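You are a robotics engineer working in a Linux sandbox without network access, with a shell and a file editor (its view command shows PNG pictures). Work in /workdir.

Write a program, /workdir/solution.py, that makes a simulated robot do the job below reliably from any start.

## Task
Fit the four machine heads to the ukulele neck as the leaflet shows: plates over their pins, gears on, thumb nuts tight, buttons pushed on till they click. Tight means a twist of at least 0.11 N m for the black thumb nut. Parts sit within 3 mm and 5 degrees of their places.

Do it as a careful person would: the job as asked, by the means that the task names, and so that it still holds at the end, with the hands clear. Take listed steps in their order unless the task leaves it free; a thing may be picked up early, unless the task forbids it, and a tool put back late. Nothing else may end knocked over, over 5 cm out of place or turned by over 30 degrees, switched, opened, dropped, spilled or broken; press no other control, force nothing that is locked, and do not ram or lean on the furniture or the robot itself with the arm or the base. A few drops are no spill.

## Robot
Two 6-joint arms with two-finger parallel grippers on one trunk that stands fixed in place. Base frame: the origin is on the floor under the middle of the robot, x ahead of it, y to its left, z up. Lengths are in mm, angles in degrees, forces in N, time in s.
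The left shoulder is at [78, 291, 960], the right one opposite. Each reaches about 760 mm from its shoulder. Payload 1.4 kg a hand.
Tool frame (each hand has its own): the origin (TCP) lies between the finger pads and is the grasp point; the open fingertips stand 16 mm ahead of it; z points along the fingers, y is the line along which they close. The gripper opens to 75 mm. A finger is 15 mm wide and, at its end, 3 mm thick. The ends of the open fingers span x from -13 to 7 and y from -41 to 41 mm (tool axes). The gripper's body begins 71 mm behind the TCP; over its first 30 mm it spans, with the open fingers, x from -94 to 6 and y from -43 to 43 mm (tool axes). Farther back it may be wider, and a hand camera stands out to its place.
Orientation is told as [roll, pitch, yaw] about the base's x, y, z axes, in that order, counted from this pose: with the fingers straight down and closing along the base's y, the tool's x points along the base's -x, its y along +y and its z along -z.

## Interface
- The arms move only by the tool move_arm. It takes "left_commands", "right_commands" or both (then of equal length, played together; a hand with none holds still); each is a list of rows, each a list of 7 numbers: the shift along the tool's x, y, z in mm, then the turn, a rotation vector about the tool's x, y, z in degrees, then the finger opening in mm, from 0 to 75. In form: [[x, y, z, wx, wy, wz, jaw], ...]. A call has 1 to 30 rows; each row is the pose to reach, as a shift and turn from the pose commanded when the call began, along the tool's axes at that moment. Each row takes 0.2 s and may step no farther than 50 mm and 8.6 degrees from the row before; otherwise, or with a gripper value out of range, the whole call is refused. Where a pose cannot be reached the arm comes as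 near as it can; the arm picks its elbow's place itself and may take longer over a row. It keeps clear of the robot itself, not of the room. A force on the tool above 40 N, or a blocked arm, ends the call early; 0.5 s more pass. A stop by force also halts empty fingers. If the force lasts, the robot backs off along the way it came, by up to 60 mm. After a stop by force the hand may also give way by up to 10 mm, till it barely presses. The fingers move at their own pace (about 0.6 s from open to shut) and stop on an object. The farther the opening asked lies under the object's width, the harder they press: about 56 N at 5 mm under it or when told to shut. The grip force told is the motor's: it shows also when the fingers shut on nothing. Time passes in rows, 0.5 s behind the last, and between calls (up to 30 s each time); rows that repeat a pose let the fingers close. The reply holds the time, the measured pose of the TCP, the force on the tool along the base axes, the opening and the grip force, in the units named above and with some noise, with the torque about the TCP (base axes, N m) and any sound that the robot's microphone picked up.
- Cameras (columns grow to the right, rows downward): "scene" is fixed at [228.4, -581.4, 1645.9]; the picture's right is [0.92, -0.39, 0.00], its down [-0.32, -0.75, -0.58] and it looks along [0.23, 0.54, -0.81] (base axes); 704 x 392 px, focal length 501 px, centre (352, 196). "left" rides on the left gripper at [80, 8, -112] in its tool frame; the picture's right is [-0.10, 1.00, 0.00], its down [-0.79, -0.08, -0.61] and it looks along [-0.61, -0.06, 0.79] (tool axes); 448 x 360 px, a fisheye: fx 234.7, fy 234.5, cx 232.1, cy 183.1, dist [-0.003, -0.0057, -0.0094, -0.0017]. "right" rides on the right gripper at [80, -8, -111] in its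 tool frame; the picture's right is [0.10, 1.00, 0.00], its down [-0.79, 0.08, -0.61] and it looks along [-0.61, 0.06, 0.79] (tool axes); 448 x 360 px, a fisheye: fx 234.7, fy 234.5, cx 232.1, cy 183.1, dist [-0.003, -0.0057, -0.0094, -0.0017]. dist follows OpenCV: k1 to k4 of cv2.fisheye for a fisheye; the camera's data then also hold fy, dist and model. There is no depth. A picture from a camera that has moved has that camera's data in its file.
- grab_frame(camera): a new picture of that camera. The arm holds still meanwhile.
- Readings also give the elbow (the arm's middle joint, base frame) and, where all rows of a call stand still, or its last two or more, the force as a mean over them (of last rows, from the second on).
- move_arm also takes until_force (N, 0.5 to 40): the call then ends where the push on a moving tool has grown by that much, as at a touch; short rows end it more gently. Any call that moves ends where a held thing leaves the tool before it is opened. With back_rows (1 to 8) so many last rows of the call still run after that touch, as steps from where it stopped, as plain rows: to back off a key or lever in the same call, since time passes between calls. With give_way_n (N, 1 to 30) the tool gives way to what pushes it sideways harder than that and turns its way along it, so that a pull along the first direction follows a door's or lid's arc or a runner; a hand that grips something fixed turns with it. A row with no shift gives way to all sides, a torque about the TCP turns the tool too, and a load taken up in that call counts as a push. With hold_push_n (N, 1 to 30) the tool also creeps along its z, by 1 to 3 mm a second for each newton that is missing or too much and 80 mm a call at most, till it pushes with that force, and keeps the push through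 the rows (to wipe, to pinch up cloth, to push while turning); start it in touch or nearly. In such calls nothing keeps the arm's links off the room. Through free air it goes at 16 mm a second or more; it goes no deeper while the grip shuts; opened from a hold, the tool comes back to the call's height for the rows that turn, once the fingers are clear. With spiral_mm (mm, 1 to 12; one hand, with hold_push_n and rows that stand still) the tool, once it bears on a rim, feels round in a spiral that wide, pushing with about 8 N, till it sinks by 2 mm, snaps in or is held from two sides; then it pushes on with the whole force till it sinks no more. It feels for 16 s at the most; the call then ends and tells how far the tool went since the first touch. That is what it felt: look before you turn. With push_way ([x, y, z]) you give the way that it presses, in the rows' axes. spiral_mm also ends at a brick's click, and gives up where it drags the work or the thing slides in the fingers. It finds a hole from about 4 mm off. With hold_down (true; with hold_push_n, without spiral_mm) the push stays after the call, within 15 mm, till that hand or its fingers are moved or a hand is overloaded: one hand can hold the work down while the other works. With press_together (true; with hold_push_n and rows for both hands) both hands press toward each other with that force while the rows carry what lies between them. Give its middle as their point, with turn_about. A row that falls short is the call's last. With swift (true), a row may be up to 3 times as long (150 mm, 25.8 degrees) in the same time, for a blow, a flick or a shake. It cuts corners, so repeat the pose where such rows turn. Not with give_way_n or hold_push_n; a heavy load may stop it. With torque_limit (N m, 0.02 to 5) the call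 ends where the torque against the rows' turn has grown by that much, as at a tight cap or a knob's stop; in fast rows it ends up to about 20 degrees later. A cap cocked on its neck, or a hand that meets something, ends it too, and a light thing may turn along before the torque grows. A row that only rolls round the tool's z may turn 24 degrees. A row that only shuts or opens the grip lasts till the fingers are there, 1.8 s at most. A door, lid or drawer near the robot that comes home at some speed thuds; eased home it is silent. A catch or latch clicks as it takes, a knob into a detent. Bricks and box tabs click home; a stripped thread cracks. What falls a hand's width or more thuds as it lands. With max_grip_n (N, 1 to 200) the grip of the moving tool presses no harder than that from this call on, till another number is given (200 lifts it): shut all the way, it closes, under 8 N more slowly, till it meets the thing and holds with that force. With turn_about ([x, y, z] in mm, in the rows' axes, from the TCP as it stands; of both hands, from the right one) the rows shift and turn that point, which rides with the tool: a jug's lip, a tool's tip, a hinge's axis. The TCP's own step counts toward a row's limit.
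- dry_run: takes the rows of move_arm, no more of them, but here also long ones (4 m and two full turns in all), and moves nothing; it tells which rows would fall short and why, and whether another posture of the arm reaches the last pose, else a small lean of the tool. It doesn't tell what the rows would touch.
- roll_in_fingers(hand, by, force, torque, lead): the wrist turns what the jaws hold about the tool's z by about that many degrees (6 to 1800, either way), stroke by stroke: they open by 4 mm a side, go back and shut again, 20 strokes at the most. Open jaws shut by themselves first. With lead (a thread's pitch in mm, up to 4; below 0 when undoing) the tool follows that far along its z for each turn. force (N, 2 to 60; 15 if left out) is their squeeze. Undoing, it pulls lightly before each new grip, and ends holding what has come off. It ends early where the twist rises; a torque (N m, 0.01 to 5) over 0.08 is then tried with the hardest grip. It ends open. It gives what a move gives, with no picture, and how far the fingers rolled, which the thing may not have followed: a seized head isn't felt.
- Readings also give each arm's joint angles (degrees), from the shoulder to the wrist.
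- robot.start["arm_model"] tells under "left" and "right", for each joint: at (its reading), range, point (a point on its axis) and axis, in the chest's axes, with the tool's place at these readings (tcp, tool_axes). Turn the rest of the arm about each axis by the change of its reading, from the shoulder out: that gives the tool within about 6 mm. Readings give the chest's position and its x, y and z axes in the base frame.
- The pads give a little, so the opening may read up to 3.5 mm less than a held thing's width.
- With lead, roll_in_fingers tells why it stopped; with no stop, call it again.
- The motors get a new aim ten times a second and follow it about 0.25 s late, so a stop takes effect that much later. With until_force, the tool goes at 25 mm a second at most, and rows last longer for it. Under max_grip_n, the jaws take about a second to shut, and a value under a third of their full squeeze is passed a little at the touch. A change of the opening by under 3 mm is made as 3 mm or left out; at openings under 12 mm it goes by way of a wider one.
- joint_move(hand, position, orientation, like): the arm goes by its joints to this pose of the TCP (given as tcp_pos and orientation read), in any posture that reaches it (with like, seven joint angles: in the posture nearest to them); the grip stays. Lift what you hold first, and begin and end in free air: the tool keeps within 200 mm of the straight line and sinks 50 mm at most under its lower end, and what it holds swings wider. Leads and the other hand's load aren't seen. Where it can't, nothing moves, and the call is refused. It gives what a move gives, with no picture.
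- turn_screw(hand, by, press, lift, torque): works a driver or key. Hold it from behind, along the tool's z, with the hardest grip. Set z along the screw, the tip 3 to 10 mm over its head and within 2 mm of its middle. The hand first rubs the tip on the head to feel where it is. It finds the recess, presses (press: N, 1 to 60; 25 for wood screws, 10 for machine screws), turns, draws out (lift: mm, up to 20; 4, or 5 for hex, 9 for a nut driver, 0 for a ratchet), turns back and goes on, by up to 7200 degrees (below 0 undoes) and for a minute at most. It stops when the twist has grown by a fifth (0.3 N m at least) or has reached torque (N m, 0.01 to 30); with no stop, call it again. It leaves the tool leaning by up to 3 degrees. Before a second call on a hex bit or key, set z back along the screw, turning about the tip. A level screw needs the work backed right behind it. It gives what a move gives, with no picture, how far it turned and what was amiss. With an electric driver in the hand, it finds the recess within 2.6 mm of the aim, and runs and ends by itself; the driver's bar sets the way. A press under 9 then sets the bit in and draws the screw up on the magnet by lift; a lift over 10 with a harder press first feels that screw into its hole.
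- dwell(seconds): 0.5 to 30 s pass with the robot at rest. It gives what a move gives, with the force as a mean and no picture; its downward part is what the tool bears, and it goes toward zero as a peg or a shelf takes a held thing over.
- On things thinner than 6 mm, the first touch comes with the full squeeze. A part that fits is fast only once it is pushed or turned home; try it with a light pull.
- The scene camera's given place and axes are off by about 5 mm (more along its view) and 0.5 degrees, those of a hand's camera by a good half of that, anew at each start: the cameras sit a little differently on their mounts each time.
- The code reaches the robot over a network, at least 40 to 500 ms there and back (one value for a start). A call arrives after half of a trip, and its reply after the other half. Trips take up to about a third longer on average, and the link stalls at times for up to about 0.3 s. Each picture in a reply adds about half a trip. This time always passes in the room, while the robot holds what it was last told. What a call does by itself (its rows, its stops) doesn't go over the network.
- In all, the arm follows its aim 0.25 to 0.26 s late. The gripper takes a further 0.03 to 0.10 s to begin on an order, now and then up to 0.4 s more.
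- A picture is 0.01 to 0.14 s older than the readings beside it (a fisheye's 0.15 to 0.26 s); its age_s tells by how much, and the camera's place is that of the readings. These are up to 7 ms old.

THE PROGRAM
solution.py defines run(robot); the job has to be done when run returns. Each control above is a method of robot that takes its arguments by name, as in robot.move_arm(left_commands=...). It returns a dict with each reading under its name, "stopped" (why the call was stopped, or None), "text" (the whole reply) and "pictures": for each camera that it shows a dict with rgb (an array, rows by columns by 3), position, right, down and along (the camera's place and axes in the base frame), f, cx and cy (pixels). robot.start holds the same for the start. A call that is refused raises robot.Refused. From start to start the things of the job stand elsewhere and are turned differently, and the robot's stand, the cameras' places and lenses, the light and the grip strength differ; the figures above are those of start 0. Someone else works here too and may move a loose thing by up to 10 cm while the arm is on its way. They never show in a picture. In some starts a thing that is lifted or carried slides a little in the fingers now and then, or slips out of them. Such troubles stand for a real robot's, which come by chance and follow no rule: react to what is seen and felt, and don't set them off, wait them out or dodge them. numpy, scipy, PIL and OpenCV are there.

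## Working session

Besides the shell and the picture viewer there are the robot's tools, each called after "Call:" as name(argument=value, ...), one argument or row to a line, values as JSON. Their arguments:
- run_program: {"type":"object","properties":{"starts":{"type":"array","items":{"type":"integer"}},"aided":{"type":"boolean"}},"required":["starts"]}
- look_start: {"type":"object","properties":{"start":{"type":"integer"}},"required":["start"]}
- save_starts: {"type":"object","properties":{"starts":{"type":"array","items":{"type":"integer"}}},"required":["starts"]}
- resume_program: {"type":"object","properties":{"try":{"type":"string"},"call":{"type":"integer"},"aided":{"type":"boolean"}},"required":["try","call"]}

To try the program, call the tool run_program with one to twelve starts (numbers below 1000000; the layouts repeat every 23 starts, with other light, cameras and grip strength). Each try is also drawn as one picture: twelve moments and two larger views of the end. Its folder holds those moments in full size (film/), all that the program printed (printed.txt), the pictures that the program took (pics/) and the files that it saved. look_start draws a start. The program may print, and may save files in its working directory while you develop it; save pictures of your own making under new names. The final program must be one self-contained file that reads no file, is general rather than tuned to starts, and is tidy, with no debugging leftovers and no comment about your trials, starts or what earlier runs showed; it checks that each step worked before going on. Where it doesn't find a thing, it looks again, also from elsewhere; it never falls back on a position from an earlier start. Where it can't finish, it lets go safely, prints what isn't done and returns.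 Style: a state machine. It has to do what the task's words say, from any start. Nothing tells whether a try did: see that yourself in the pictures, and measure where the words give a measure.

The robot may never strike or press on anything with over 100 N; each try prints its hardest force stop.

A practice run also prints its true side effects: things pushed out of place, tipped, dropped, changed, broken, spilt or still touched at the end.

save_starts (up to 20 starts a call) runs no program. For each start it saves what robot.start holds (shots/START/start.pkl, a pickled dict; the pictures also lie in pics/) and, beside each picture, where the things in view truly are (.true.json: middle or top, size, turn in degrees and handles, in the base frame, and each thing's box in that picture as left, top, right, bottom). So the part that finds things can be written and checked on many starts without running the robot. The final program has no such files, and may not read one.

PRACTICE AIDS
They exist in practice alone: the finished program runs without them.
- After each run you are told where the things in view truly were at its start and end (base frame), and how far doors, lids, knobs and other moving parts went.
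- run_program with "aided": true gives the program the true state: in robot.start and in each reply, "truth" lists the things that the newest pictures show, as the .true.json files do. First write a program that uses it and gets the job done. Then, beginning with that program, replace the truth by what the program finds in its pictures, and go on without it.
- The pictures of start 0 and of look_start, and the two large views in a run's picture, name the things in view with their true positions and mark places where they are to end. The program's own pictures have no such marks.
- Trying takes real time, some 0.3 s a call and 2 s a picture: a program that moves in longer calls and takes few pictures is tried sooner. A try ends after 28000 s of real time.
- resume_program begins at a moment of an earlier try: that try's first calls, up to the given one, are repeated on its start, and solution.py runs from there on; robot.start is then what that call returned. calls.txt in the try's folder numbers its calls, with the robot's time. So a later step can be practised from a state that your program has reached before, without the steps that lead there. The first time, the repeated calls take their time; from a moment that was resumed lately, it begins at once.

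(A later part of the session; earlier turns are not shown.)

```bash
cd /workdir; cat dev/src/40_estimate.py dev/src/50_vision.py
```

```text
# ---------------------------------------------------------------------------------- estimation

class Filter:
    """A Kalman filter over named blocks. A pose is any function of a batch of states."""

    def __init__(self):
        self.mean, self.cov, self.blocks = np.zeros(0), np.zeros((0, 0)), {}

    def reset(self, name, sigma):
        """Give a block, new or old, the mean zero and its own doubt."""
        if name not in self.blocks:
            self.blocks[name] = slice(len(self.mean), len(self.mean) + len(sigma))
            self.mean, self.cov = np.pad(self.mean, (0, len(sigma))), np.pad(self.cov, (0, len(sigma)))
        self.fade(name, np.zeros(len(sigma)), sigma)

    def fade(self, name, keep, sigma):
        block = self.blocks[name]
        self.mean[block] *= keep
        self.cov[block] *= keep[:, None]
        self.cov[:, block] *= keep
        self.loosen(name, np.sqrt(1 - keep ** 2) * sigma)

    def loosen(self, name, sigma):
        block = self.blocks[name]
        self.cov[block, block] += np.diag(np.square(sigma))

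    def tie(self, name, slope):
        """Replace a block by a linear function of the state's error."""
        block = self.blocks[name]
        change = np.eye(len(self.mean))
        change[block] = slope
        self.cov = change @ self.cov @ change.T
        self.mean[block] = 0

    def linearise(self, function, state=None):
        """A pose and the slope of its own twist over the state."""
        state = self.mean if state is None else state
        poses = function(state + np.vstack([0 * state, 1e-3 * np.eye(len(state))]))
        return poses[0], twist_of(inverse(poses[0]) @ poses[1:]).T / 1e-3

    def update(self, function, seen, information, pull):
        """Take in a cost of t'(information)t + 2 pull't on the twist t from the seen pose."""
        state = self.mean
        for _ in range(3):
            pose, slope = self.linearise(function, state)
            off = twist_of(inverse(seen) @ pose) + slope @ (self.mean - state)
            cross = self.cov @ slope.T
            gain = cross @ inverse(np.eye(6) + information @ slope @ cross)
            state = self.mean - gain @ (information @ off + pull)
        cov = self.cov - gain @ information @ cross.T
        self.mean, self.cov = state, (cov + cov.T) / 2


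class Thing:
    """Something whose pose is estimated in the frame of its parent: the bench, the neck or a hand."""

    def __init__(self, belief, kind, shape, parent, local, sigma):
        self.belief, self.kind, self.shape = belief, kind, shape
        self.trust = 1.0
        self.put(parent, local, sigma)

    def put(self, parent, local, sigma):
        self.parent, self.local = parent, local
        self.belief.reset(self, sigma)

    def hand_over(self, parent):
        local, slope = self.belief.linearise(lambda x: inverse(parent.poses(x)) @ self.poses(x))
        self.parent, self.local = parent, local
        self.belief.tie(self, slope)

    def poses(self, x):
        own = self.local @ twisted(x[..., self.belief.blocks[self]])
        return own if self.parent is None else self.parent.poses(x) @ own

    @property
    def pose(self):
        return self.poses(self.belief.mean)

    @property
    def middle(self):
        return carry(self.pose, self.shape.middle)

    def seen_from(self, other):
        return inverse(other.pose) @ self.pose

    def doubt(self, other):
        """Standard deviations of its twist relative to another thing."""
        slope = self.belief.linearise(lambda x: inverse(other.poses(x)) @ self.poses(x))[1]
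        return np.sqrt(np.diag(slope @ self.belief.cov @ slope.T))


class ArmModel:
    """Where a hand and its camera truly are, given the motors' readings."""

    DOUBTS = {
        "zero": [1.5, 2, 2, 2.5, 2.5, 2.5],
        "gain": [0.3, 0.3, 0.3, 0.3, 0.3, 0.3],
        "sag": [0, 0.6, 0.6, 1, 1, 0],
        "foot": [3, 3, 3, 0.3, 0.3, 0.3],
        "wrist": [3, 3, 3, 1, 1, 1],
        "camera": [2.5, 2.5, 2.5, 0.4, 0.4, 0.4],
        "drift": [0.08, 0.1, 0.1, 0.15, 0.15, 0.15],
        "play": [0.08, 0.03, 0.03, 0.06, 0.08, 0.12],
    }
    MIDDLE = np.array([0, 45, 80, 45, 90, 0])
    BENDING = 0.055

    def __init__(self, belief, start, side):
        self.belief, self.side = belief, side
        self.linkage = Linkage(start, side)
        self.read = read_pose(start, side)
        self.q, self.lag = self.linkage.joints(self.read), np.zeros(6)
        self.mount = inverse(self.read) @ camera_pose(start["pictures"][side])
        for name, sigma in self.DOUBTS.items():
            belief.reset((side, name), np.array(sigma))

    def note(self, reply, aim):
        """Take new readings. Links bend under a load; errors that no formula holds fade as the joints move."""
        self.read = read_pose(reply, self.side)
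        q = self.linkage.joints(self.read)
        self.lag = self.linkage.joints(aim) - q
        q = q - self.BENDING * (self.lag - np.clip(self.lag, -0.4, 0.4))
        moved = np.abs(q - self.q)
        self.q = q
        self.belief.fade((self.side, "drift"), np.full(6, np.exp(-moved.max() / 40)), self.DOUBTS["drift"])
        self.belief.fade((self.side, "play"), np.exp(-(moved / 0.25) ** 2), self.DOUBTS["play"])

    def block(self, x, name):
        return x[..., self.belief.blocks[self.side, name]]

    def true_poses(self, x, q):
        error = (self.block(x, "zero") + self.block(x, "drift") + self.block(x, "play")
                 + self.block(x, "gain") * (q - self.MIDDLE) / 60 + self.block(x, "sag") * self.linkage.leverage(q))
        foot = frame(self.linkage.foot)
        return (foot @ twisted(self.block(x, "foot")) @ inverse(foot)
                @ self.linkage.pose(q + error) @ twisted(self.block(x, "wrist")))

    def poses(self, x):
        return self.true_poses(x, self.q)

    def camera_poses(self, x, q):
        return self.true_poses(x, q) @ self.mount @ twisted(self.block(x, "camera"))

    @property
    def pose(self):
        return self.poses(self.belief.mean)

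    def pose_at(self, q):
        return self.true_poses(self.belief.mean, q)

    def joints_for(self, pose):
        """The readings at which the hand truly has this pose."""
        q = self.linkage.joints(pose @ inverse(self.pose) @ self.read)
        for _ in range(4):
            q = self.linkage.joints(pose @ inverse(self.pose_at(q)) @ self.linkage.pose(q))
        return q


def read_pose(reply, side):
    pose = np.eye(4)
    pose[:3, :3] = Rotation.from_euler("xyz", reply[side + "_orientation"], degrees=True).as_matrix()
    pose[:3, 3] = reply[side + "_tcp_pos"]
    return pose @ spin(1, 180)


def camera_pose(data):
    pose = np.eye(4)
    pose[:3, :3] = Rotation.from_matrix(np.array([data["right"], data["down"], data["along"]]).T).as_matrix()
    pose[:3, 3] = data["position"]
    return pose


# -------------------------------------------------------------------------------------- vision

def colour_features(rgb):
    """Redness, yellowness and brightness, as logarithms."""
    logs = np.log(rgb + 4)
    return np.stack([logs[..., 0] - logs[..., 1], logs[..., 1] - logs[..., 2], logs[..., 1]], -1)


def likeness(material, colour):
    """How much a colour, told relative to the bench's, looks like a material: 0 to 1."""
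    red, yellow, bright = colour[..., 0], colour[..., 1], colour[..., 2]
    if material == "bench":
        return (ramp(red, -0.1, -0.05) * ramp(red, 0.15, 0.08) * ramp(yellow, -0.15, -0.07)
                * ramp(yellow, 0.28, 0.16) * ramp(bright, -1.35, -0.95))
    if material == "wood":
        return ramp(red, 0.1, 0.26) * ramp(yellow, 0.45, 0.3) * ramp(bright, -2.1, -1.6)
    if material == "brass":
        return ramp(yellow, 0.15, 0.38) * ramp(bright, -1.7, -1.2) * ramp(red, 0.36, 0.26)
    if material == "black":
        return ramp(bright, -0.75, -1.25) * ramp(red, 0.3, 0.2)
    pale = ramp(yellow, -0.05, -0.15) * ramp(red, 0.1, 0.0)
    return pale * ramp(bright, -0.8, -0.4) if material == "ivory" else pale


def boundary(material, inner, outer):
    """How much a pair of colours looks like the edge of a material: 0 to 1."""
    def gained(name):
        return likeness(name, inner) - likeness(name, outer)

    darker = outer[..., 2] - inner[..., 2]
    if material == "post":
        return ramp(outer[..., 0] - inner[..., 0], 0.05, 0.2) * likeness("wood", outer)
    if material == "wood":
        return likeness("wood", inner) * np.maximum(1 - likeness("wood", outer), ramp(inner[..., 0] - outer[..., 0], 0.07, 0.17))
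    if material == "finger":
        return ramp(inner[..., 2], -0.3, -0.6) * np.maximum(ramp(darker, 0.15, 0.5), -gained("wood"))
    if material == "paper":
        brighter = 0.7 * ramp(-darker, 0.05, 0.25) * likeness("ivory", inner)
        return np.maximum(brighter, likeness("bench", outer) * likeness("steel", inner))
    if material == "steel":
        on_grey = 0.6 * likeness("steel", outer) * ramp(np.abs(darker), 0.08, 0.3)
        return np.maximum.reduce([gained("steel"), -gained("bench"), -gained("wood"), on_grey])
    if material == "black":
        return np.maximum(gained("black"), likeness("black", inner) * ramp(darker, 0.15, 0.5))
    if material == "gloss":
        return ramp(np.linalg.norm((inner - outer) * (2, 2, 1), axis=-1), 0.05, 0.25) * ramp(inner[..., 0], 0.16, 0.08)
    if material == "ivory":
        return np.maximum(gained("ivory"), 0.7 * likeness("ivory", inner) * ramp(np.abs(darker), 0.05, 0.2))
    return np.maximum(gained(material), 0)


def sample(image, pixels):
    shape = pixels.shape[:-1]
    pixels = pixels.reshape(-1, 2).astype(np.float32)
    rows = np.pad(pixels, ((0, 256 - len(pixels) % 256), (0, 0))).reshape(-1, 256, 2)
    values = cv2.remap(image, rows, None, cv2.INTER_LINEAR, borderMode=cv2.BORDER_REPLICATE)
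    return values.reshape(-1, *image.shape[2:])[:len(pixels)].reshape(shape + image.shape[2:])


class Picture:
    """One picture of a hand's fisheye camera."""

    def __init__(self, data, bench_colour):
        self.focus = np.array([data["f"], data["fy"]])
        self.centre = np.array([data["cx"], data["cy"]])
        self.bend = np.array([*data["dist"][::-1], 1])
        rgb = np.asarray(data["rgb"], np.float32)
        self.size = np.array(rgb.shape[1::-1])
        self.light = 255 * (rgb / 255) ** 2.2
        colour = colour_features(cv2.GaussianBlur(rgb, (0, 0), 0.7))
        self.bench_colour = self.commonest(colour[:240:2, ::2].reshape(-1, 3), bench_colour)
        self.colour = (colour - self.bench_colour).astype(np.float32)

    @staticmethod
    def commonest(colours, guess):
        for width in (0.1, 0.07, 0.05, 0.04):
            near = (np.abs(colours - guess) < (width, 1.4 * width, 0.8)).all(1)
            if near.sum() < 1200:
                break
            guess = np.median(colours[near], axis=0)
        return guess

    def project(self, points):
        radius = np.hypot(points[..., 0], points[..., 1]) + 1e-9
        angle = np.minimum(np.arctan2(radius, points[..., 2]), 1.35)
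        return self.centre + self.focus * points[..., :2] * (angle * np.polyval(self.bend, angle ** 2) / radius)[..., None]

    def rays(self, pixels):
        offsets = (pixels - self.centre) / self.focus
        radius = angle = np.linalg.norm(offsets, axis=-1, keepdims=True) + 1e-9
        for _ in range(6):
            angle = radius / np.polyval(self.bend, angle ** 2)
        return np.concatenate([offsets * np.sin(angle) / radius, np.cos(angle)], -1)

    def shows(self, pixels):
        """Inside the lens's circle and above the gripper's body."""
        return ((pixels > 4).all(-1) & (pixels[..., 0] < self.size[0] - 5) & (pixels[..., 1] < self.centre[1] + 55)
                & (np.linalg.norm(pixels - self.centre, axis=-1) < 0.94 * self.focus[0]))

    def edges(self, pixels, normals, materials, reach):
        """Along each normal, the distance to the best edge of that material, and its weight."""
        steps = span(reach + 3, 0.5)
        lines = pixels[:, None] + normals[:, None] * steps[:, None]
        across = (normals[:, ::-1] * (1, -1))[:, None]
        light = sum(sample(self.light, lines + k * across) for k in (-1, 0, 1)) / 3
        slope = np.linalg.norm(light[:, 7:-3] - light[:, 3:-7], axis=2)
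        rgb = 255 * (light / 255) ** (1 / 2.2)
        contrast = np.linalg.norm(rgb[:, 7:-3] - rgb[:, 3:-7], axis=2)
        colour = colour_features(rgb) - self.bench_colour
        fits = np.zeros_like(slope)
        for material in set(materials):
            rows = materials == material
            fits[rows] = boundary(material, colour[rows, :-10], colour[rows, 10:])
        steps = steps[5:-5]
        peaks = (slope[:, 1:-1] >= slope[:, :-2]) & (slope[:, 1:-1] > slope[:, 2:])
        merit = peaks * (np.sqrt(contrast) * fits * np.exp(-0.5 * (steps / reach) ** 2))[:, 1:-1]
        rows, best = np.arange(len(pixels)), merit.argmax(1) + 1
        before, top, after = (slope[rows, best + k] for k in (-1, 0, 1))
        distances = steps[best] + np.clip(0.25 * (before - after) / np.minimum(before - 2 * top + after, -1e-6), -0.5, 0.5)
        return distances, (merit.max(1) > 0) * fits[rows, best] * ramp(contrast[rows, best], 0, 20)


@dataclass
class Sighting:
    """A shape's pose in the camera's frame, what the edges say about it and how many of them agree."""
    pose: np.ndarray
    information: np.ndarray
    pull: np.ndarray
    support: float
    count: int
    snugness: float = 0.0

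    def misfit(self, expected, cov):
        """How badly the edges go with an expected pose: minus twice the log of their likelihood."""
        off = twist_of(inverse(self.pose) @ expected)
        slope, growth = self.information @ off + self.pull, np.eye(6) + self.information @ cov
        return off @ (slope + self.pull) - slope @ cov @ np.linalg.solve(growth, slope) + np.linalg.slogdet(growth)[1]


class Tracker:
    """Fits a shape's outline to a picture. Screens are the (shape, pose) pairs that may hide it."""

    FLOOR = np.diag(np.square([0.12, 0.12, 0.12, 0.12, 0.12, 0.12]))
    BLOOM = 0.25

    def __init__(self, picture, shape, screens):
        self.picture, self.shape = picture, shape
        self.screens = [(screen, inverse(pose)) for screen, pose in screens]

    def outline(self, pose):
        """The visible outline: points, normals and materials."""
        eye = inverse(pose)[:3, 3]
        step = max(np.linalg.norm(eye) / self.picture.focus[0] * 2.5, self.shape.radius / 90)
        points, normals, materials = self.shape.outline(eye, step)
        beside = carry(pose, points + normals * step / 2)
        shown = self.picture.shows(self.picture.project(beside))
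        for screen, into in self.screens:
            shown &= ~screen.hides(into[:3, 3], carry(into, beside - 3.5 * unit(beside)), 1.0)
        return points[shown], normals[shown], materials[shown]

    def pixels(self, pose, points, normals):
        pixels = self.picture.project(carry(pose, points))
        return pixels, unit(self.picture.project(carry(pose, points + 0.1 * normals)) - pixels)

    def scores(self, pose, twists, width=2.5):
        """How well the outline at a pose, moved by each twist, lies between the right colours."""
        points, normals, materials = self.outline(pose)
        if len(points) < 8:
            return np.zeros(len(twists))
        pixels, outward = self.pixels(pose @ twisted(twists), points, normals)
        inner, outer = (sample(self.picture.colour, pixels + way * width * outward) for way in (-1, 1))
        total = sum(boundary(material, inner[:, materials == material], outer[:, materials == material]).sum(1)
                    for material in set(materials))
        return total / len(points)

    def sparse_scores(self, pose, twists):
        """Like scores, for far-flung twists of a big flat shape: sums up what shows of its outline."""
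        points, normals, materials = self.shape.outline(inverse(pose)[:3, 3], 25)
        pixels, outward = self.pixels(pose @ twisted(twists), points, normals)
        inner, outer = (sample(self.picture.colour, pixels + way * 4 * outward) for way in (-1, 1))
        return (boundary(materials[0], inner, outer) * self.picture.shows(pixels)).sum(1)

    def find(self, expected, cov):
        """Fit near the expected pose; where that is in doubt, search by trial poses first."""
        random = np.random.default_rng(0)
        points = self.outline(expected)[0][::4]
        if len(points) < 2:
            return self.fit(expected, expected, cov)
        pose, spread, size = expected, cov, self.picture.focus[0] * self.shape.radius / np.linalg.norm(expected[:3, 3])
        for _ in range(4):
            twists = random.multivariate_normal(np.zeros(6), 1.5 * spread, 500, check_valid="ignore")
            moves = self.picture.project(carry(pose @ twisted(twists[:40]), points)) - self.picture.project(carry(pose, points))
            blur = np.sqrt(np.mean(moves ** 2))
            if blur < 1.8:
                break
            best = twists[np.argsort(-self.scores(pose, twists, np.clip(blur / 2, 2, max(2, min(size / 5, 9)))))[:20]]
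            pose, spread = pose @ twisted((best[0] + np.median(best, axis=0)) / 2), np.cov(best.T) * 0.7 + 0.02 * spread
        return self.fit(pose, expected, cov, (5, 3, 2, 1.5) if blur > 1 or pose is not expected else (3, 2, 1.5))

    def fit(self, pose, expected, cov, reaches=(5, 3, 2, 1.5)):
        """Starting from a pose, balance the edges against the expected pose and its covariance."""
        sighting = Sighting(pose, np.zeros((6, 6)), np.zeros(6), 0.0, 0)
        nudges = twisted(0.01 * np.eye(6))
        for reach in reaches:
            points, normals, materials = self.outline(pose)
            if len(points) < 8:
                return Sighting(pose, np.zeros((6, 6)), np.zeros(6), 0.0, len(points))
            pixels, outward = self.pixels(pose, points, normals)
            distances, weights = self.picture.edges(pixels, outward, materials, reach)
            slopes = ((self.picture.project(carry(pose @ nudges, points)) - pixels) * outward).sum(-1).T / 0.01
            slopes = np.c_[slopes, np.ones(len(points))]
            off, step = twist_of(inverse(expected) @ pose), np.zeros(7)
            for _ in range(4):
                misses = slopes @ step - distances
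                trust = weights / (1 + (misses / (0.35 * reach)) ** 2) / 0.6 ** 2
                normal = slopes.T @ (slopes * trust[:, None])
                normal[6, 6] += 1 / self.BLOOM ** 2
                pull = -slopes.T @ (trust * distances)
                share = normal[:6, 6] / normal[6, 6]
                information = normal[:6, :6] - np.outer(share, normal[6, :6])
                reduced = pull[:6] - share * pull[6]
                step[:6] = np.linalg.solve(np.eye(6) + cov @ information, -off - cov @ reduced)
                step[6] = -(pull[6] + normal[6, :6] @ step[:6]) / normal[6, 6]
            pose = pose @ twisted(step[:6])
            soften = inverse(np.eye(6) + information @ self.FLOOR)
            misses = np.where(weights > 0.3, np.abs(slopes @ step - distances), 9)
            support = (misses < 1.2).sum() / max(((misses < 1.2) | (materials != "post")).sum(), 1)
            sighting = Sighting(pose, soften @ information, soften @ (reduced + information @ step[:6]),
                                support, len(points), np.exp(-(misses / 0.6) ** 2).mean())
        return sighting
```

```bash
cd /workdir; cat dev/src/60_arm.py dev/src/65_room.py dev/src/70_shop.py
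```

```text
# -------------------------------------------------------------------------------------- motion

class Trouble(Exception):
    """A step did not go as meant."""


class Arm:
    """Sends one arm along joint postures and keeps track of the pose it was last told."""

    STEP_MM, STEP_DEGREES = 36, 6
    STIFFNESS = np.array([80, 80, 80, 10, 10, 10])  # N m per radian

    def __init__(self, robot, belief, side):
        self.robot, self.side = robot, side
        self.model = ArmModel(belief, robot.start, side)
        self.linkage = self.model.linkage
        self.reply = robot.start
        self.aim, self.settled = self.model.read, 0
        self.jaw = min(self.gap, 75)
        self.held = None

    @property
    def gap(self):
        return self.reply[self.side + "_finger_gap"]

    @property
    def force(self):
        return np.array(self.reply.get(self.side + "_mean force", self.reply[self.side + "_force"]))

    @property
    def torque(self):
        return np.array(self.reply[self.side + "_wrist_torque"])

    @property
    def pose(self):
        return self.model.pose

    @property
    def aimed_joints(self):
        return self.linkage.joints(self.aim)

    def send(self, postures, jaws=None, **options):
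        """Play one row per posture. Returns why the robot ended early, if it did."""
        poses = self.linkage.pose(np.clip(postures, self.linkage.limits[:, 0] + 1, self.linkage.limits[:, 1] - 1))
        jaws = np.broadcast_to(self.jaw if jaws is None else jaws, len(poses))
        while len(poses):
            twists = twist_of(inverse(self.aim) @ poses[:30])
            steps = np.linalg.norm(np.diff(twists[:, 3:], axis=0, prepend=0), axis=1)
            allowed = (np.linalg.norm(twists[:, 3:], axis=1) < 175) & (steps < 8.5 * (1 + 2 * options.get("swift", 0)))
            count = max(1, int(np.cumprod(allowed).sum()))
            rows = np.c_[twists[:count], np.clip(jaws[:count], 0, 75)].tolist()
            try:
                self.reply = self.robot.move_arm(**{self.side + "_commands": rows}, **options)
            except self.robot.Refused as refusal:
                return str(refusal)
            ended = self.reply["stopped"] or next((key for key in self.reply if "out of reach" in key), None)
            self.aim, self.jaw = read_pose(self.reply, self.side) if ended else poses[count - 1], jaws[count - 1]
            self.model.note(self.reply, self.aim)
            if ended:
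                self.settled = 0
                return ended
            poses, jaws = poses[count:], jaws[count:]
        return None

    def between(self, postures, step=STEP_MM):
        """Rows from the present aim through these postures."""
        rows = [self.aimed_joints]
        for goal in postures:
            poses = self.linkage.pose(np.linspace(rows[-1], goal, 13))
            twists = twist_of(inverse(poses[:-1]) @ poses[1:]) * 12
            need = max(np.linalg.norm(twists[:, :3], axis=1).max() / step,
                       np.linalg.norm(twists[:, 3:], axis=1).max() / self.STEP_DEGREES)
            rows += list(np.linspace(rows[-1], goal, int(need) + 2)[1:])
        return rows[1:]

    def strain(self, q, point, force, torque=(0, 0, 0)):
        """How far beyond a posture to aim for a point of the tool to exert a force and a torque (N m)."""
        load = np.r_[np.degrees(force) / 1000, torque] @ self.linkage.jacobian(q, point)
        return np.degrees(load / self.STIFFNESS) * (1 + self.model.BENDING)

    def rocked(self, rows, point=TIP, count=9):
        """The rows with a rocking about a point of the tool that dies away at the last of them.

        It moves every joint beyond its friction, which so leaves the joints where they are aimed."""
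        slope = self.linkage.jacobian(rows[0], point)
        turn = np.r_[0, 0, 0, carry(spin(2, rows[-1][0]), (0.95, 0.85, 0.5))]
        swing = np.linalg.solve(slope.T @ slope + 0.01 * np.eye(6), slope.T @ turn)
        rows = list(rows) + [rows[-1]] * count
        return [row + swing * min(left / count, 1) * (-1) ** left for left, row in zip(range(len(rows))[::-1], rows)]

    def play(self, rows, jaws=None, **options):
        ended = self.send(rows, jaws, **options)
        if ended:
            raise Trouble(f"the {self.side} arm ended early: {ended}")

    def move(self, postures, jaw=None, settle=False, step=STEP_MM):
        """Go through free air."""
        rows = self.between(postures, step)
        self.play(rows + (self.rocked(rows[-1:]) if settle else []), jaw)
        if settle:
            self.settled += 1
            self.aim = self.aim @ twisted(twist_of(inverse(self.aim) @ self.model.read) / min(self.settled, 10))

    def glide(self, goal, point=TIP, force=(0, 0, 0), torque=(0, 0, 0), step=3):
        """Go a short way to a true pose and press there with a point of the tool."""
        q = self.model.joints_for(goal)
        rows = self.between([q], step)
        if np.any(force) or np.any(torque):
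            rows += list(q + np.outer((0, 0, 0.3, 0.6, 1), self.strain(q, point, force, torque)))
        self.play(self.rocked(rows, point))

    def seek(self, goal, point, force, reach, phase=0):
        """Press lightly with a point of the tool while it circles ever wider across the force."""
        across = np.linalg.svd(force[None])[2][1:]
        shares = np.r_[np.sqrt(np.arange(19) / 18), 0]
        angles = phase + 0.8 * np.arange(20)
        shifts = reach * shares[:, None] * np.c_[np.cos(angles), np.sin(angles)] @ across
        q = self.model.joints_for(frame(shifts) @ goal)
        q += self.strain(q[0], point, force)
        self.play(self.rocked(self.between(q[:1], 6) + list(q), point))

    def set_jaw(self, *openings):
        self.play([self.aimed_joints] * len(openings), openings)


# ----------------------------------------------------------------------------------- the room

def box_distance(points, low, high):
    over = np.maximum(np.subtract(low, points), points - high)
    return np.linalg.norm(np.maximum(over, 0), axis=-1) + np.minimum(over.max(-1), 0)


def hand_balls(gap):
    """Balls (x, y, z, radius) that cover the hand; the first eight are the fingers' ends."""
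    ends = [(5.5, 1.5, 15, 1.5), (-3, 1.5, 15, 1.5), (4, 3, 0, 3), (-16, 2.5, 0, 3)]
    roots = [(1, 6, -20, 6), (-35, 5, -20, 6), (-3, 10, -42, 10), (-32, 9, -42, 10), (-62, 8, -42, 10),
             (-5, 12, -62, 12), (-45, 12, -62, 12), (-83, 12, -62, 12)]
    fingers = [(x, way * (gap / 2 + y), z, r) for x, y, z, r in ends + roots for way in (-1, 1)]
    body = [(x, y, -86, 17) for x in (-10, -44, -78) for y in (-30, 30)]
    return np.array(fingers + body + [(-44, 0, -125, 34), (-44, 0, -170, 40), (30, 0, -140, 12), (86, 0, -119, 24)], float)


class Heights:
    """How high things stand on the bench, carved out of the views that show it bare."""

    CELL, CORNER, CELLS = 3.0, np.array([0.0, -750.0]), (310, 500)
    LEVELS = np.array([4, 12, 24, 40, 60, 90, 130, 180, 240.0])

    def __init__(self, shop):
        self.floor = shop.bench.pose[2, 3]
        self.cells = self.CORNER + self.CELL * grid(*map(np.arange, self.CELLS))
        standing = np.ones(len(self.cells), bool)
        self.layers = []
        for level in self.LEVELS:
            points = np.c_[self.cells, np.full(len(self.cells), self.floor + level)][standing]
            seen, clear, bare = sum(view.votes(points, shop) for view in shop.survey)
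            if not self.layers:
                self.bare = ((bare >= 1) & (bare >= 0.7 * seen)).reshape(self.CELLS)
            standing[standing] = (seen > 0) & (clear < 0.25 * seen)
            layer = standing.reshape(self.CELLS).astype(np.uint8)
            self.layers.append(cv2.morphologyEx(layer, cv2.MORPH_OPEN, np.ones((3, 3), np.uint8)))
        self.distances = None

    def leave_out(self, parts):
        """Parts are kept track of one by one, so their places count as bare here."""
        for part in parts:
            near = np.linalg.norm(self.cells - part.middle[:2], axis=1) < part.shape.radius + 7
            self.bare |= near.reshape(self.CELLS)
            for layer in self.layers:
                layer[near.reshape(self.CELLS)] = 0
        self.distances = np.dstack([self.spread(1 - layer) for layer in self.layers])

    def spread(self, free):
        return np.minimum(cv2.distanceTransform(free.astype(np.uint8), cv2.DIST_L2, 5) * self.CELL, 300)

    def at(self, table, points):
        index = np.clip(np.round((points[..., :2] - self.CORNER) / self.CELL), 0, np.subtract(self.CELLS, 1)).astype(int)
        return table[index[..., 0], index[..., 1]]

    def distance(self, points):
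        tops = self.floor + np.append(self.LEVELS[1:], 300)
        return np.hypot(self.at(self.distances, points), np.maximum(points[..., 2:] - tops, 0)).min(-1)


class View:
    """A picture with the readings that belong to it."""

    def __init__(self, picture, arm):
        self.picture, self.model, self.q = picture, arm.model, arm.model.q
        self.fingers = finger_shape(round(arm.gap, 1))

    def cameras(self, x):
        return self.model.camera_poses(x, self.q)

    @property
    def camera(self):
        return self.cameras(self.model.belief.mean)

    def open_pixels(self):
        """Where the picture shows the room and not the hand."""
        pixels = grid(*map(np.arange, self.picture.size // 4)) * 4 + 1.5
        into = inverse(self.model.pose_at(self.q)) @ self.camera
        hidden = self.fingers.hides(into[:3, 3], carry(into, 400 * self.picture.rays(pixels)), 2.5)
        mask = (self.picture.shows(pixels) & ~hidden).reshape(self.picture.size // 4).T
        return cv2.resize(mask.astype(np.float32), self.picture.size.tolist(), interpolation=cv2.INTER_NEAREST)

    def colours(self, points):
        """The colours that the picture has at points of the room, and which of them it shows."""
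        pixels = self.picture.project(carry(inverse(self.camera), points))
        return sample(self.picture.colour, pixels), sample(self.open_pixels, pixels) > 0.5

    def unscreened(self, points, shop, beyond=1.0):
        """Which rays to the points, drawn out that many times, miss the platform, the neck and the leaflet."""
        eye = self.camera[:3, 3]
        free = np.ones(len(points), bool)
        for shape, pose in ((PLATFORM, np.eye(4)), (NECK, shop.neck.pose), (LEAFLET, shop.leaflet.pose)):
            into = inverse(pose)
            for solid in shape.solids[:2]:
                free[free] = solid.entry(carry(into, eye), carry(into, points[free]), 6 if shape is LEAFLET else 2) > beyond
        return free

    def votes(self, points, shop):
        """For each point: seen; seen in front of the bench or the floor; seen in front of the bench."""
        colour, shown = self.colours(points)
        shown &= np.linalg.norm(points - self.camera[:3, 3], axis=1) < 650
        shown[shown] = self.unscreened(points[shown], shop, 3)
        bare = likeness("bench", colour) > 0.5
        floor = (colour[:, 0] > 0.1) & (colour[:, 1] > 0.15)
        return np.array([shown, shown & (bare | floor), shown & bare], int)


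class Shop:
    """What is known about the bench and both arms, with the means to look and to move safely."""

    def __init__(self, robot):
        self.robot, self.belief = robot, Filter()
        self.arms = [Arm(robot, self.belief, side) for side in SIDES]
        self.bench_colours = {side: np.array([0.2, 0.44, 4.8]) for side in SIDES}
        self.bench = self.neck = self.leaflet = self.heights = None
        self.parts, self.survey = [], []
        self.random = np.random.default_rng(0)

    def other(self, arm):
        return self.arms[1 - self.arms.index(arm)]

    # ---- looking

    def look(self, arm):
        """Take a picture and set the hand's pose right by the neck, if it shows."""
        data = self.robot.grab_frame(camera=arm.side)["pictures"][arm.side]
        picture = Picture(data, self.bench_colours[arm.side])
        self.bench_colours[arm.side] = picture.bench_colour
        view = View(picture, arm)
        view.anchored = self.neck is not None and self.measure(view, self.neck, 0.45, 40)
        return view

    def tracker(self, view, shape, thing=None):
        into = inverse(view.camera)
        screens = [(view.fingers, into @ view.model.pose_at(view.q)), (PLATFORM, into)]
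        screens += [(other.shape, into @ other.pose) for other in [self.neck, self.leaflet] + self.parts
                    if other is not None and other is not thing]
        return Tracker(view.picture, shape, screens)

    def measure(self, view, thing, support=0.5, count=12, slack=None, shape=None):
        """Correct the estimates by a thing's outline. False if the picture doesn't bear it out.

        The slack tells how far the thing may have shifted since it was last seen."""
        shape = shape or (thing.shape if thing.parent is self.bench else LIFTED_SHAPES[thing.kind])
        return self.take_in(self.tracker(view, shape, thing), thing, support, count, slack,
                            lambda x: inverse(view.cameras(x)) @ thing.poses(x))

    def measure_fingers(self, view):
        return self.take_in(Tracker(view.picture, view.fingers, []), None, 0.6, 40, None,
                            lambda x: inverse(view.cameras(x)) @ view.model.true_poses(x, view.q))

    def take_in(self, tracker, thing, support, count, slack, function):
        expected, slope = self.belief.linearise(function)
        cov = slope @ self.belief.cov @ slope.T
        sighting, shifted = tracker.find(expected, cov), False
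        if slack is not None:
            wide = cov + np.diag(np.square(slack))
            other = tracker.find(expected, wide)
            shifted = other.support > sighting.support + 0.12 or (
                other.support > sighting.support - 0.03 and other.misfit(expected, wide) + 8 < other.misfit(expected, cov))
            if shifted:
                sighting, cov = other, wide
        off = twist_of(inverse(expected) @ sighting.pose)
        surprise = np.sqrt(off @ np.linalg.solve(cov + 1e-3 * np.eye(6), off))
        good = sighting.support >= support and sighting.count >= count and surprise < 7
        trace("sight", (thing.kind if thing else "fingers") + "*" * bool(shifted), tracker, sighting, off, cov, surprise, good)  # dev
        if good:
            if shifted:
                self.belief.loosen(thing, slack)
            self.belief.update(function, sighting.pose, sighting.information, sighting.pull)
        return good

    def note_touch(self, thing, point, base, level):
        """A point of a hand or of what it holds rests at a level of the bench's or the neck's frame."""
        def place(x):
            return frame(carry(inverse(base.poses(x)) @ thing.poses(x), point))

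        seen = place(self.belief.mean)
        trace("touch", seen[2, 3] - level)  # dev
        seen[2, 3] = level
        self.belief.update(place, seen, np.diag([0, 0, 1 / 0.4 ** 2, 0, 0, 0]), np.zeros(6))

    # ---- keeping clear

    def distances(self, points):
        """From points to the nearest obstacle but the arms, the bench's top, the neck and the loose parts."""
        found = [box_distance(points, PLATFORM.corners.min(0), PLATFORM.corners.max(0)) - 8]
        if self.leaflet is not None:
            local = carry(inverse(self.leaflet.pose @ spin(1, 30)), points)
            found.append(box_distance(local, (0, -210, -100), (150, 210, 297)))
        if self.heights is not None:
            found.append(self.heights.distance(points))
        return np.min(found, axis=0)

    def beside_neck(self, points):
        """How far points lie beside the neck and its cradle, seen from above."""
        local = carry(inverse(self.neck.pose), points)[..., :2]
        return np.minimum(box_distance(local, (-47, -112), (47, 90)), box_distance(local, (-28, -400), (28, -100)))

    def clearance(self, arm, q, gap, skip=None, working=False):
        """The least room round the hand in each posture. At work, the fingers' ends may touch down."""
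        balls = hand_balls(gap)
        if arm.held is not None and not working:
            load = carry(arm.held.seen_from(arm.model), box(*zip(arm.held.shape.corners.min(0), arm.held.shape.corners.max(0))))
            balls = np.vstack([balls, np.c_[load, np.zeros(8)]])
        points = carry(arm.model.pose_at(q), balls[:, :3])
        room = self.distances(points)
        if not working:
            other = self.other(arm)
            elbow, wrist, tool = other.linkage.links(other.model.q)
            for ball in (*np.linspace(elbow[:3, 3], wrist[:3, 3], 4), *carry(tool, [(-44, 0, -150), (-44, 0, -50), (60, 0, -115)])):
                room = np.minimum(room, np.linalg.norm(points - ball, axis=-1) - 85)
        shoulder = carry(frame(arm.linkage.foot) @ spin(2, q[..., 0]), (arm.linkage.offset, 0, 0))
        elbow = arm.linkage.links(q)[0][..., :3, 3]
        for share, radius in ((-0.1, 75), (0.25, 55), (0.5, 50)):
            room = np.minimum(room, np.linalg.norm(points - (shoulder + share * (elbow - shoulder))[..., None, :], axis=-1) - radius)
        ends = 8 if working else 0
        if self.neck is not None:
            local = carry(inverse(self.neck.pose), points)
            below = np.minimum.reduce([
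                box_distance(local, (-48, -112, -60), (48, 92, 0)), box_distance(local, (-30, -400, -60), (30, -100, 4)),
                box_distance(local, (-36, -45, 0), (36, 45, 21)), local[..., 2] + NECK_HEIGHT])
            if working:
                beside = np.minimum(box_distance(local, (-48, -112, -60), (48, 92, -8)),
                                    box_distance(local, (-30, -400, -60), (30, -100, 4)))
                below[..., :ends] = np.where(local[..., :ends, 2] > -5, 99, beside[..., :ends])
            room = np.minimum(room, below)
        for part in self.parts:
            if part is not skip and part is not arm.held and part.parent is self.bench:
                local = carry(inverse(part.pose), points)
                room = np.minimum(room, box_distance(local, part.shape.corners.min(0), part.shape.corners.max(0)))
        return (room - balls[:, 3]).min(-1)

    def travel(self, arm, goal, jaw=None, settle=True):
        """Go to a true pose of the hand, rising and drawing in as far as the way needs."""
        start, end = arm.aimed_joints, arm.model.joints_for(goal)
        gap = max(arm.gap, jaw or 0)
        need = min(22.0, self.clearance(arm, np.array([start, end]), gap).min() - 1.5)
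        routes = []
        for rise, draw in itertools.product((0, 30, 60, 100, 150, 220), (0, 40, 100)):
            top = min(arm.pose[2, 3], goal[2, 3]) + rise
            vias = [self.drawn_in(arm, q, top, draw) for q in (start, end)]
            stops = [start, *vias, end]
            route = np.concatenate([np.linspace(a, b, count) for a, b, count in zip(stops, stops[1:], (5, 14, 5))])
            if arm.linkage.spare(route).min() > min(3, arm.linkage.spare(np.array([start, end])).min() - 0.1):
                room = self.clearance(arm, route, gap)
                short = max(need - room.min(), 0) + max(22 - room[7:-7].min(), 0) * ramp(np.abs(end - start).max(), 5, 12)
                routes.append((30 * short + rise + draw, stops[1:]))
                if short == 0 and draw == 0:
                    break
        if not routes:
            raise Trouble("no way leads there")
        arm.move(min(routes, key=lambda route: route[0])[1], jaw, settle)

    @staticmethod
    def drawn_in(arm, q, top, draw):
        pose = arm.linkage.pose(q)
        pose[:2, 3] -= draw * unit(pose[:2, 3] - arm.linkage.foot[:2])
        pose[2, 3] += max(top - arm.model.pose_at(q)[2, 3], 0)
        return arm.linkage.joints(pose)

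    def park(self, arm):
        swing = 12 * np.sign(arm.linkage.foot[1])
        goal = lookout(arm, swing, 240, 50, 0)
        if np.linalg.norm(arm.pose[:3, 3] - goal[:3, 3]) > 30:
            self.travel(arm, goal, settle=False)


def hand_pose(place, heading, tilt, point=TIP):
    """The hand with a point of it at a place, the fingers leaning toward a heading and closing level."""
    return frame(place) @ spin(2, heading) @ spin(1, 180 - np.asarray(tilt, float)) @ frame(-np.asarray(point))


def lookout(arm, swing, out, up, tilt, turn=0):
    """A pose told from the arm's own shoulder."""
    place = carry(frame(arm.linkage.foot) @ spin(2, swing) @ frame(np.stack(np.broadcast_arrays(out, 0, up), -1)), (0, 0, 0))
    return hand_pose(place, np.add(swing, turn), tilt, (0, 0, 0))
```

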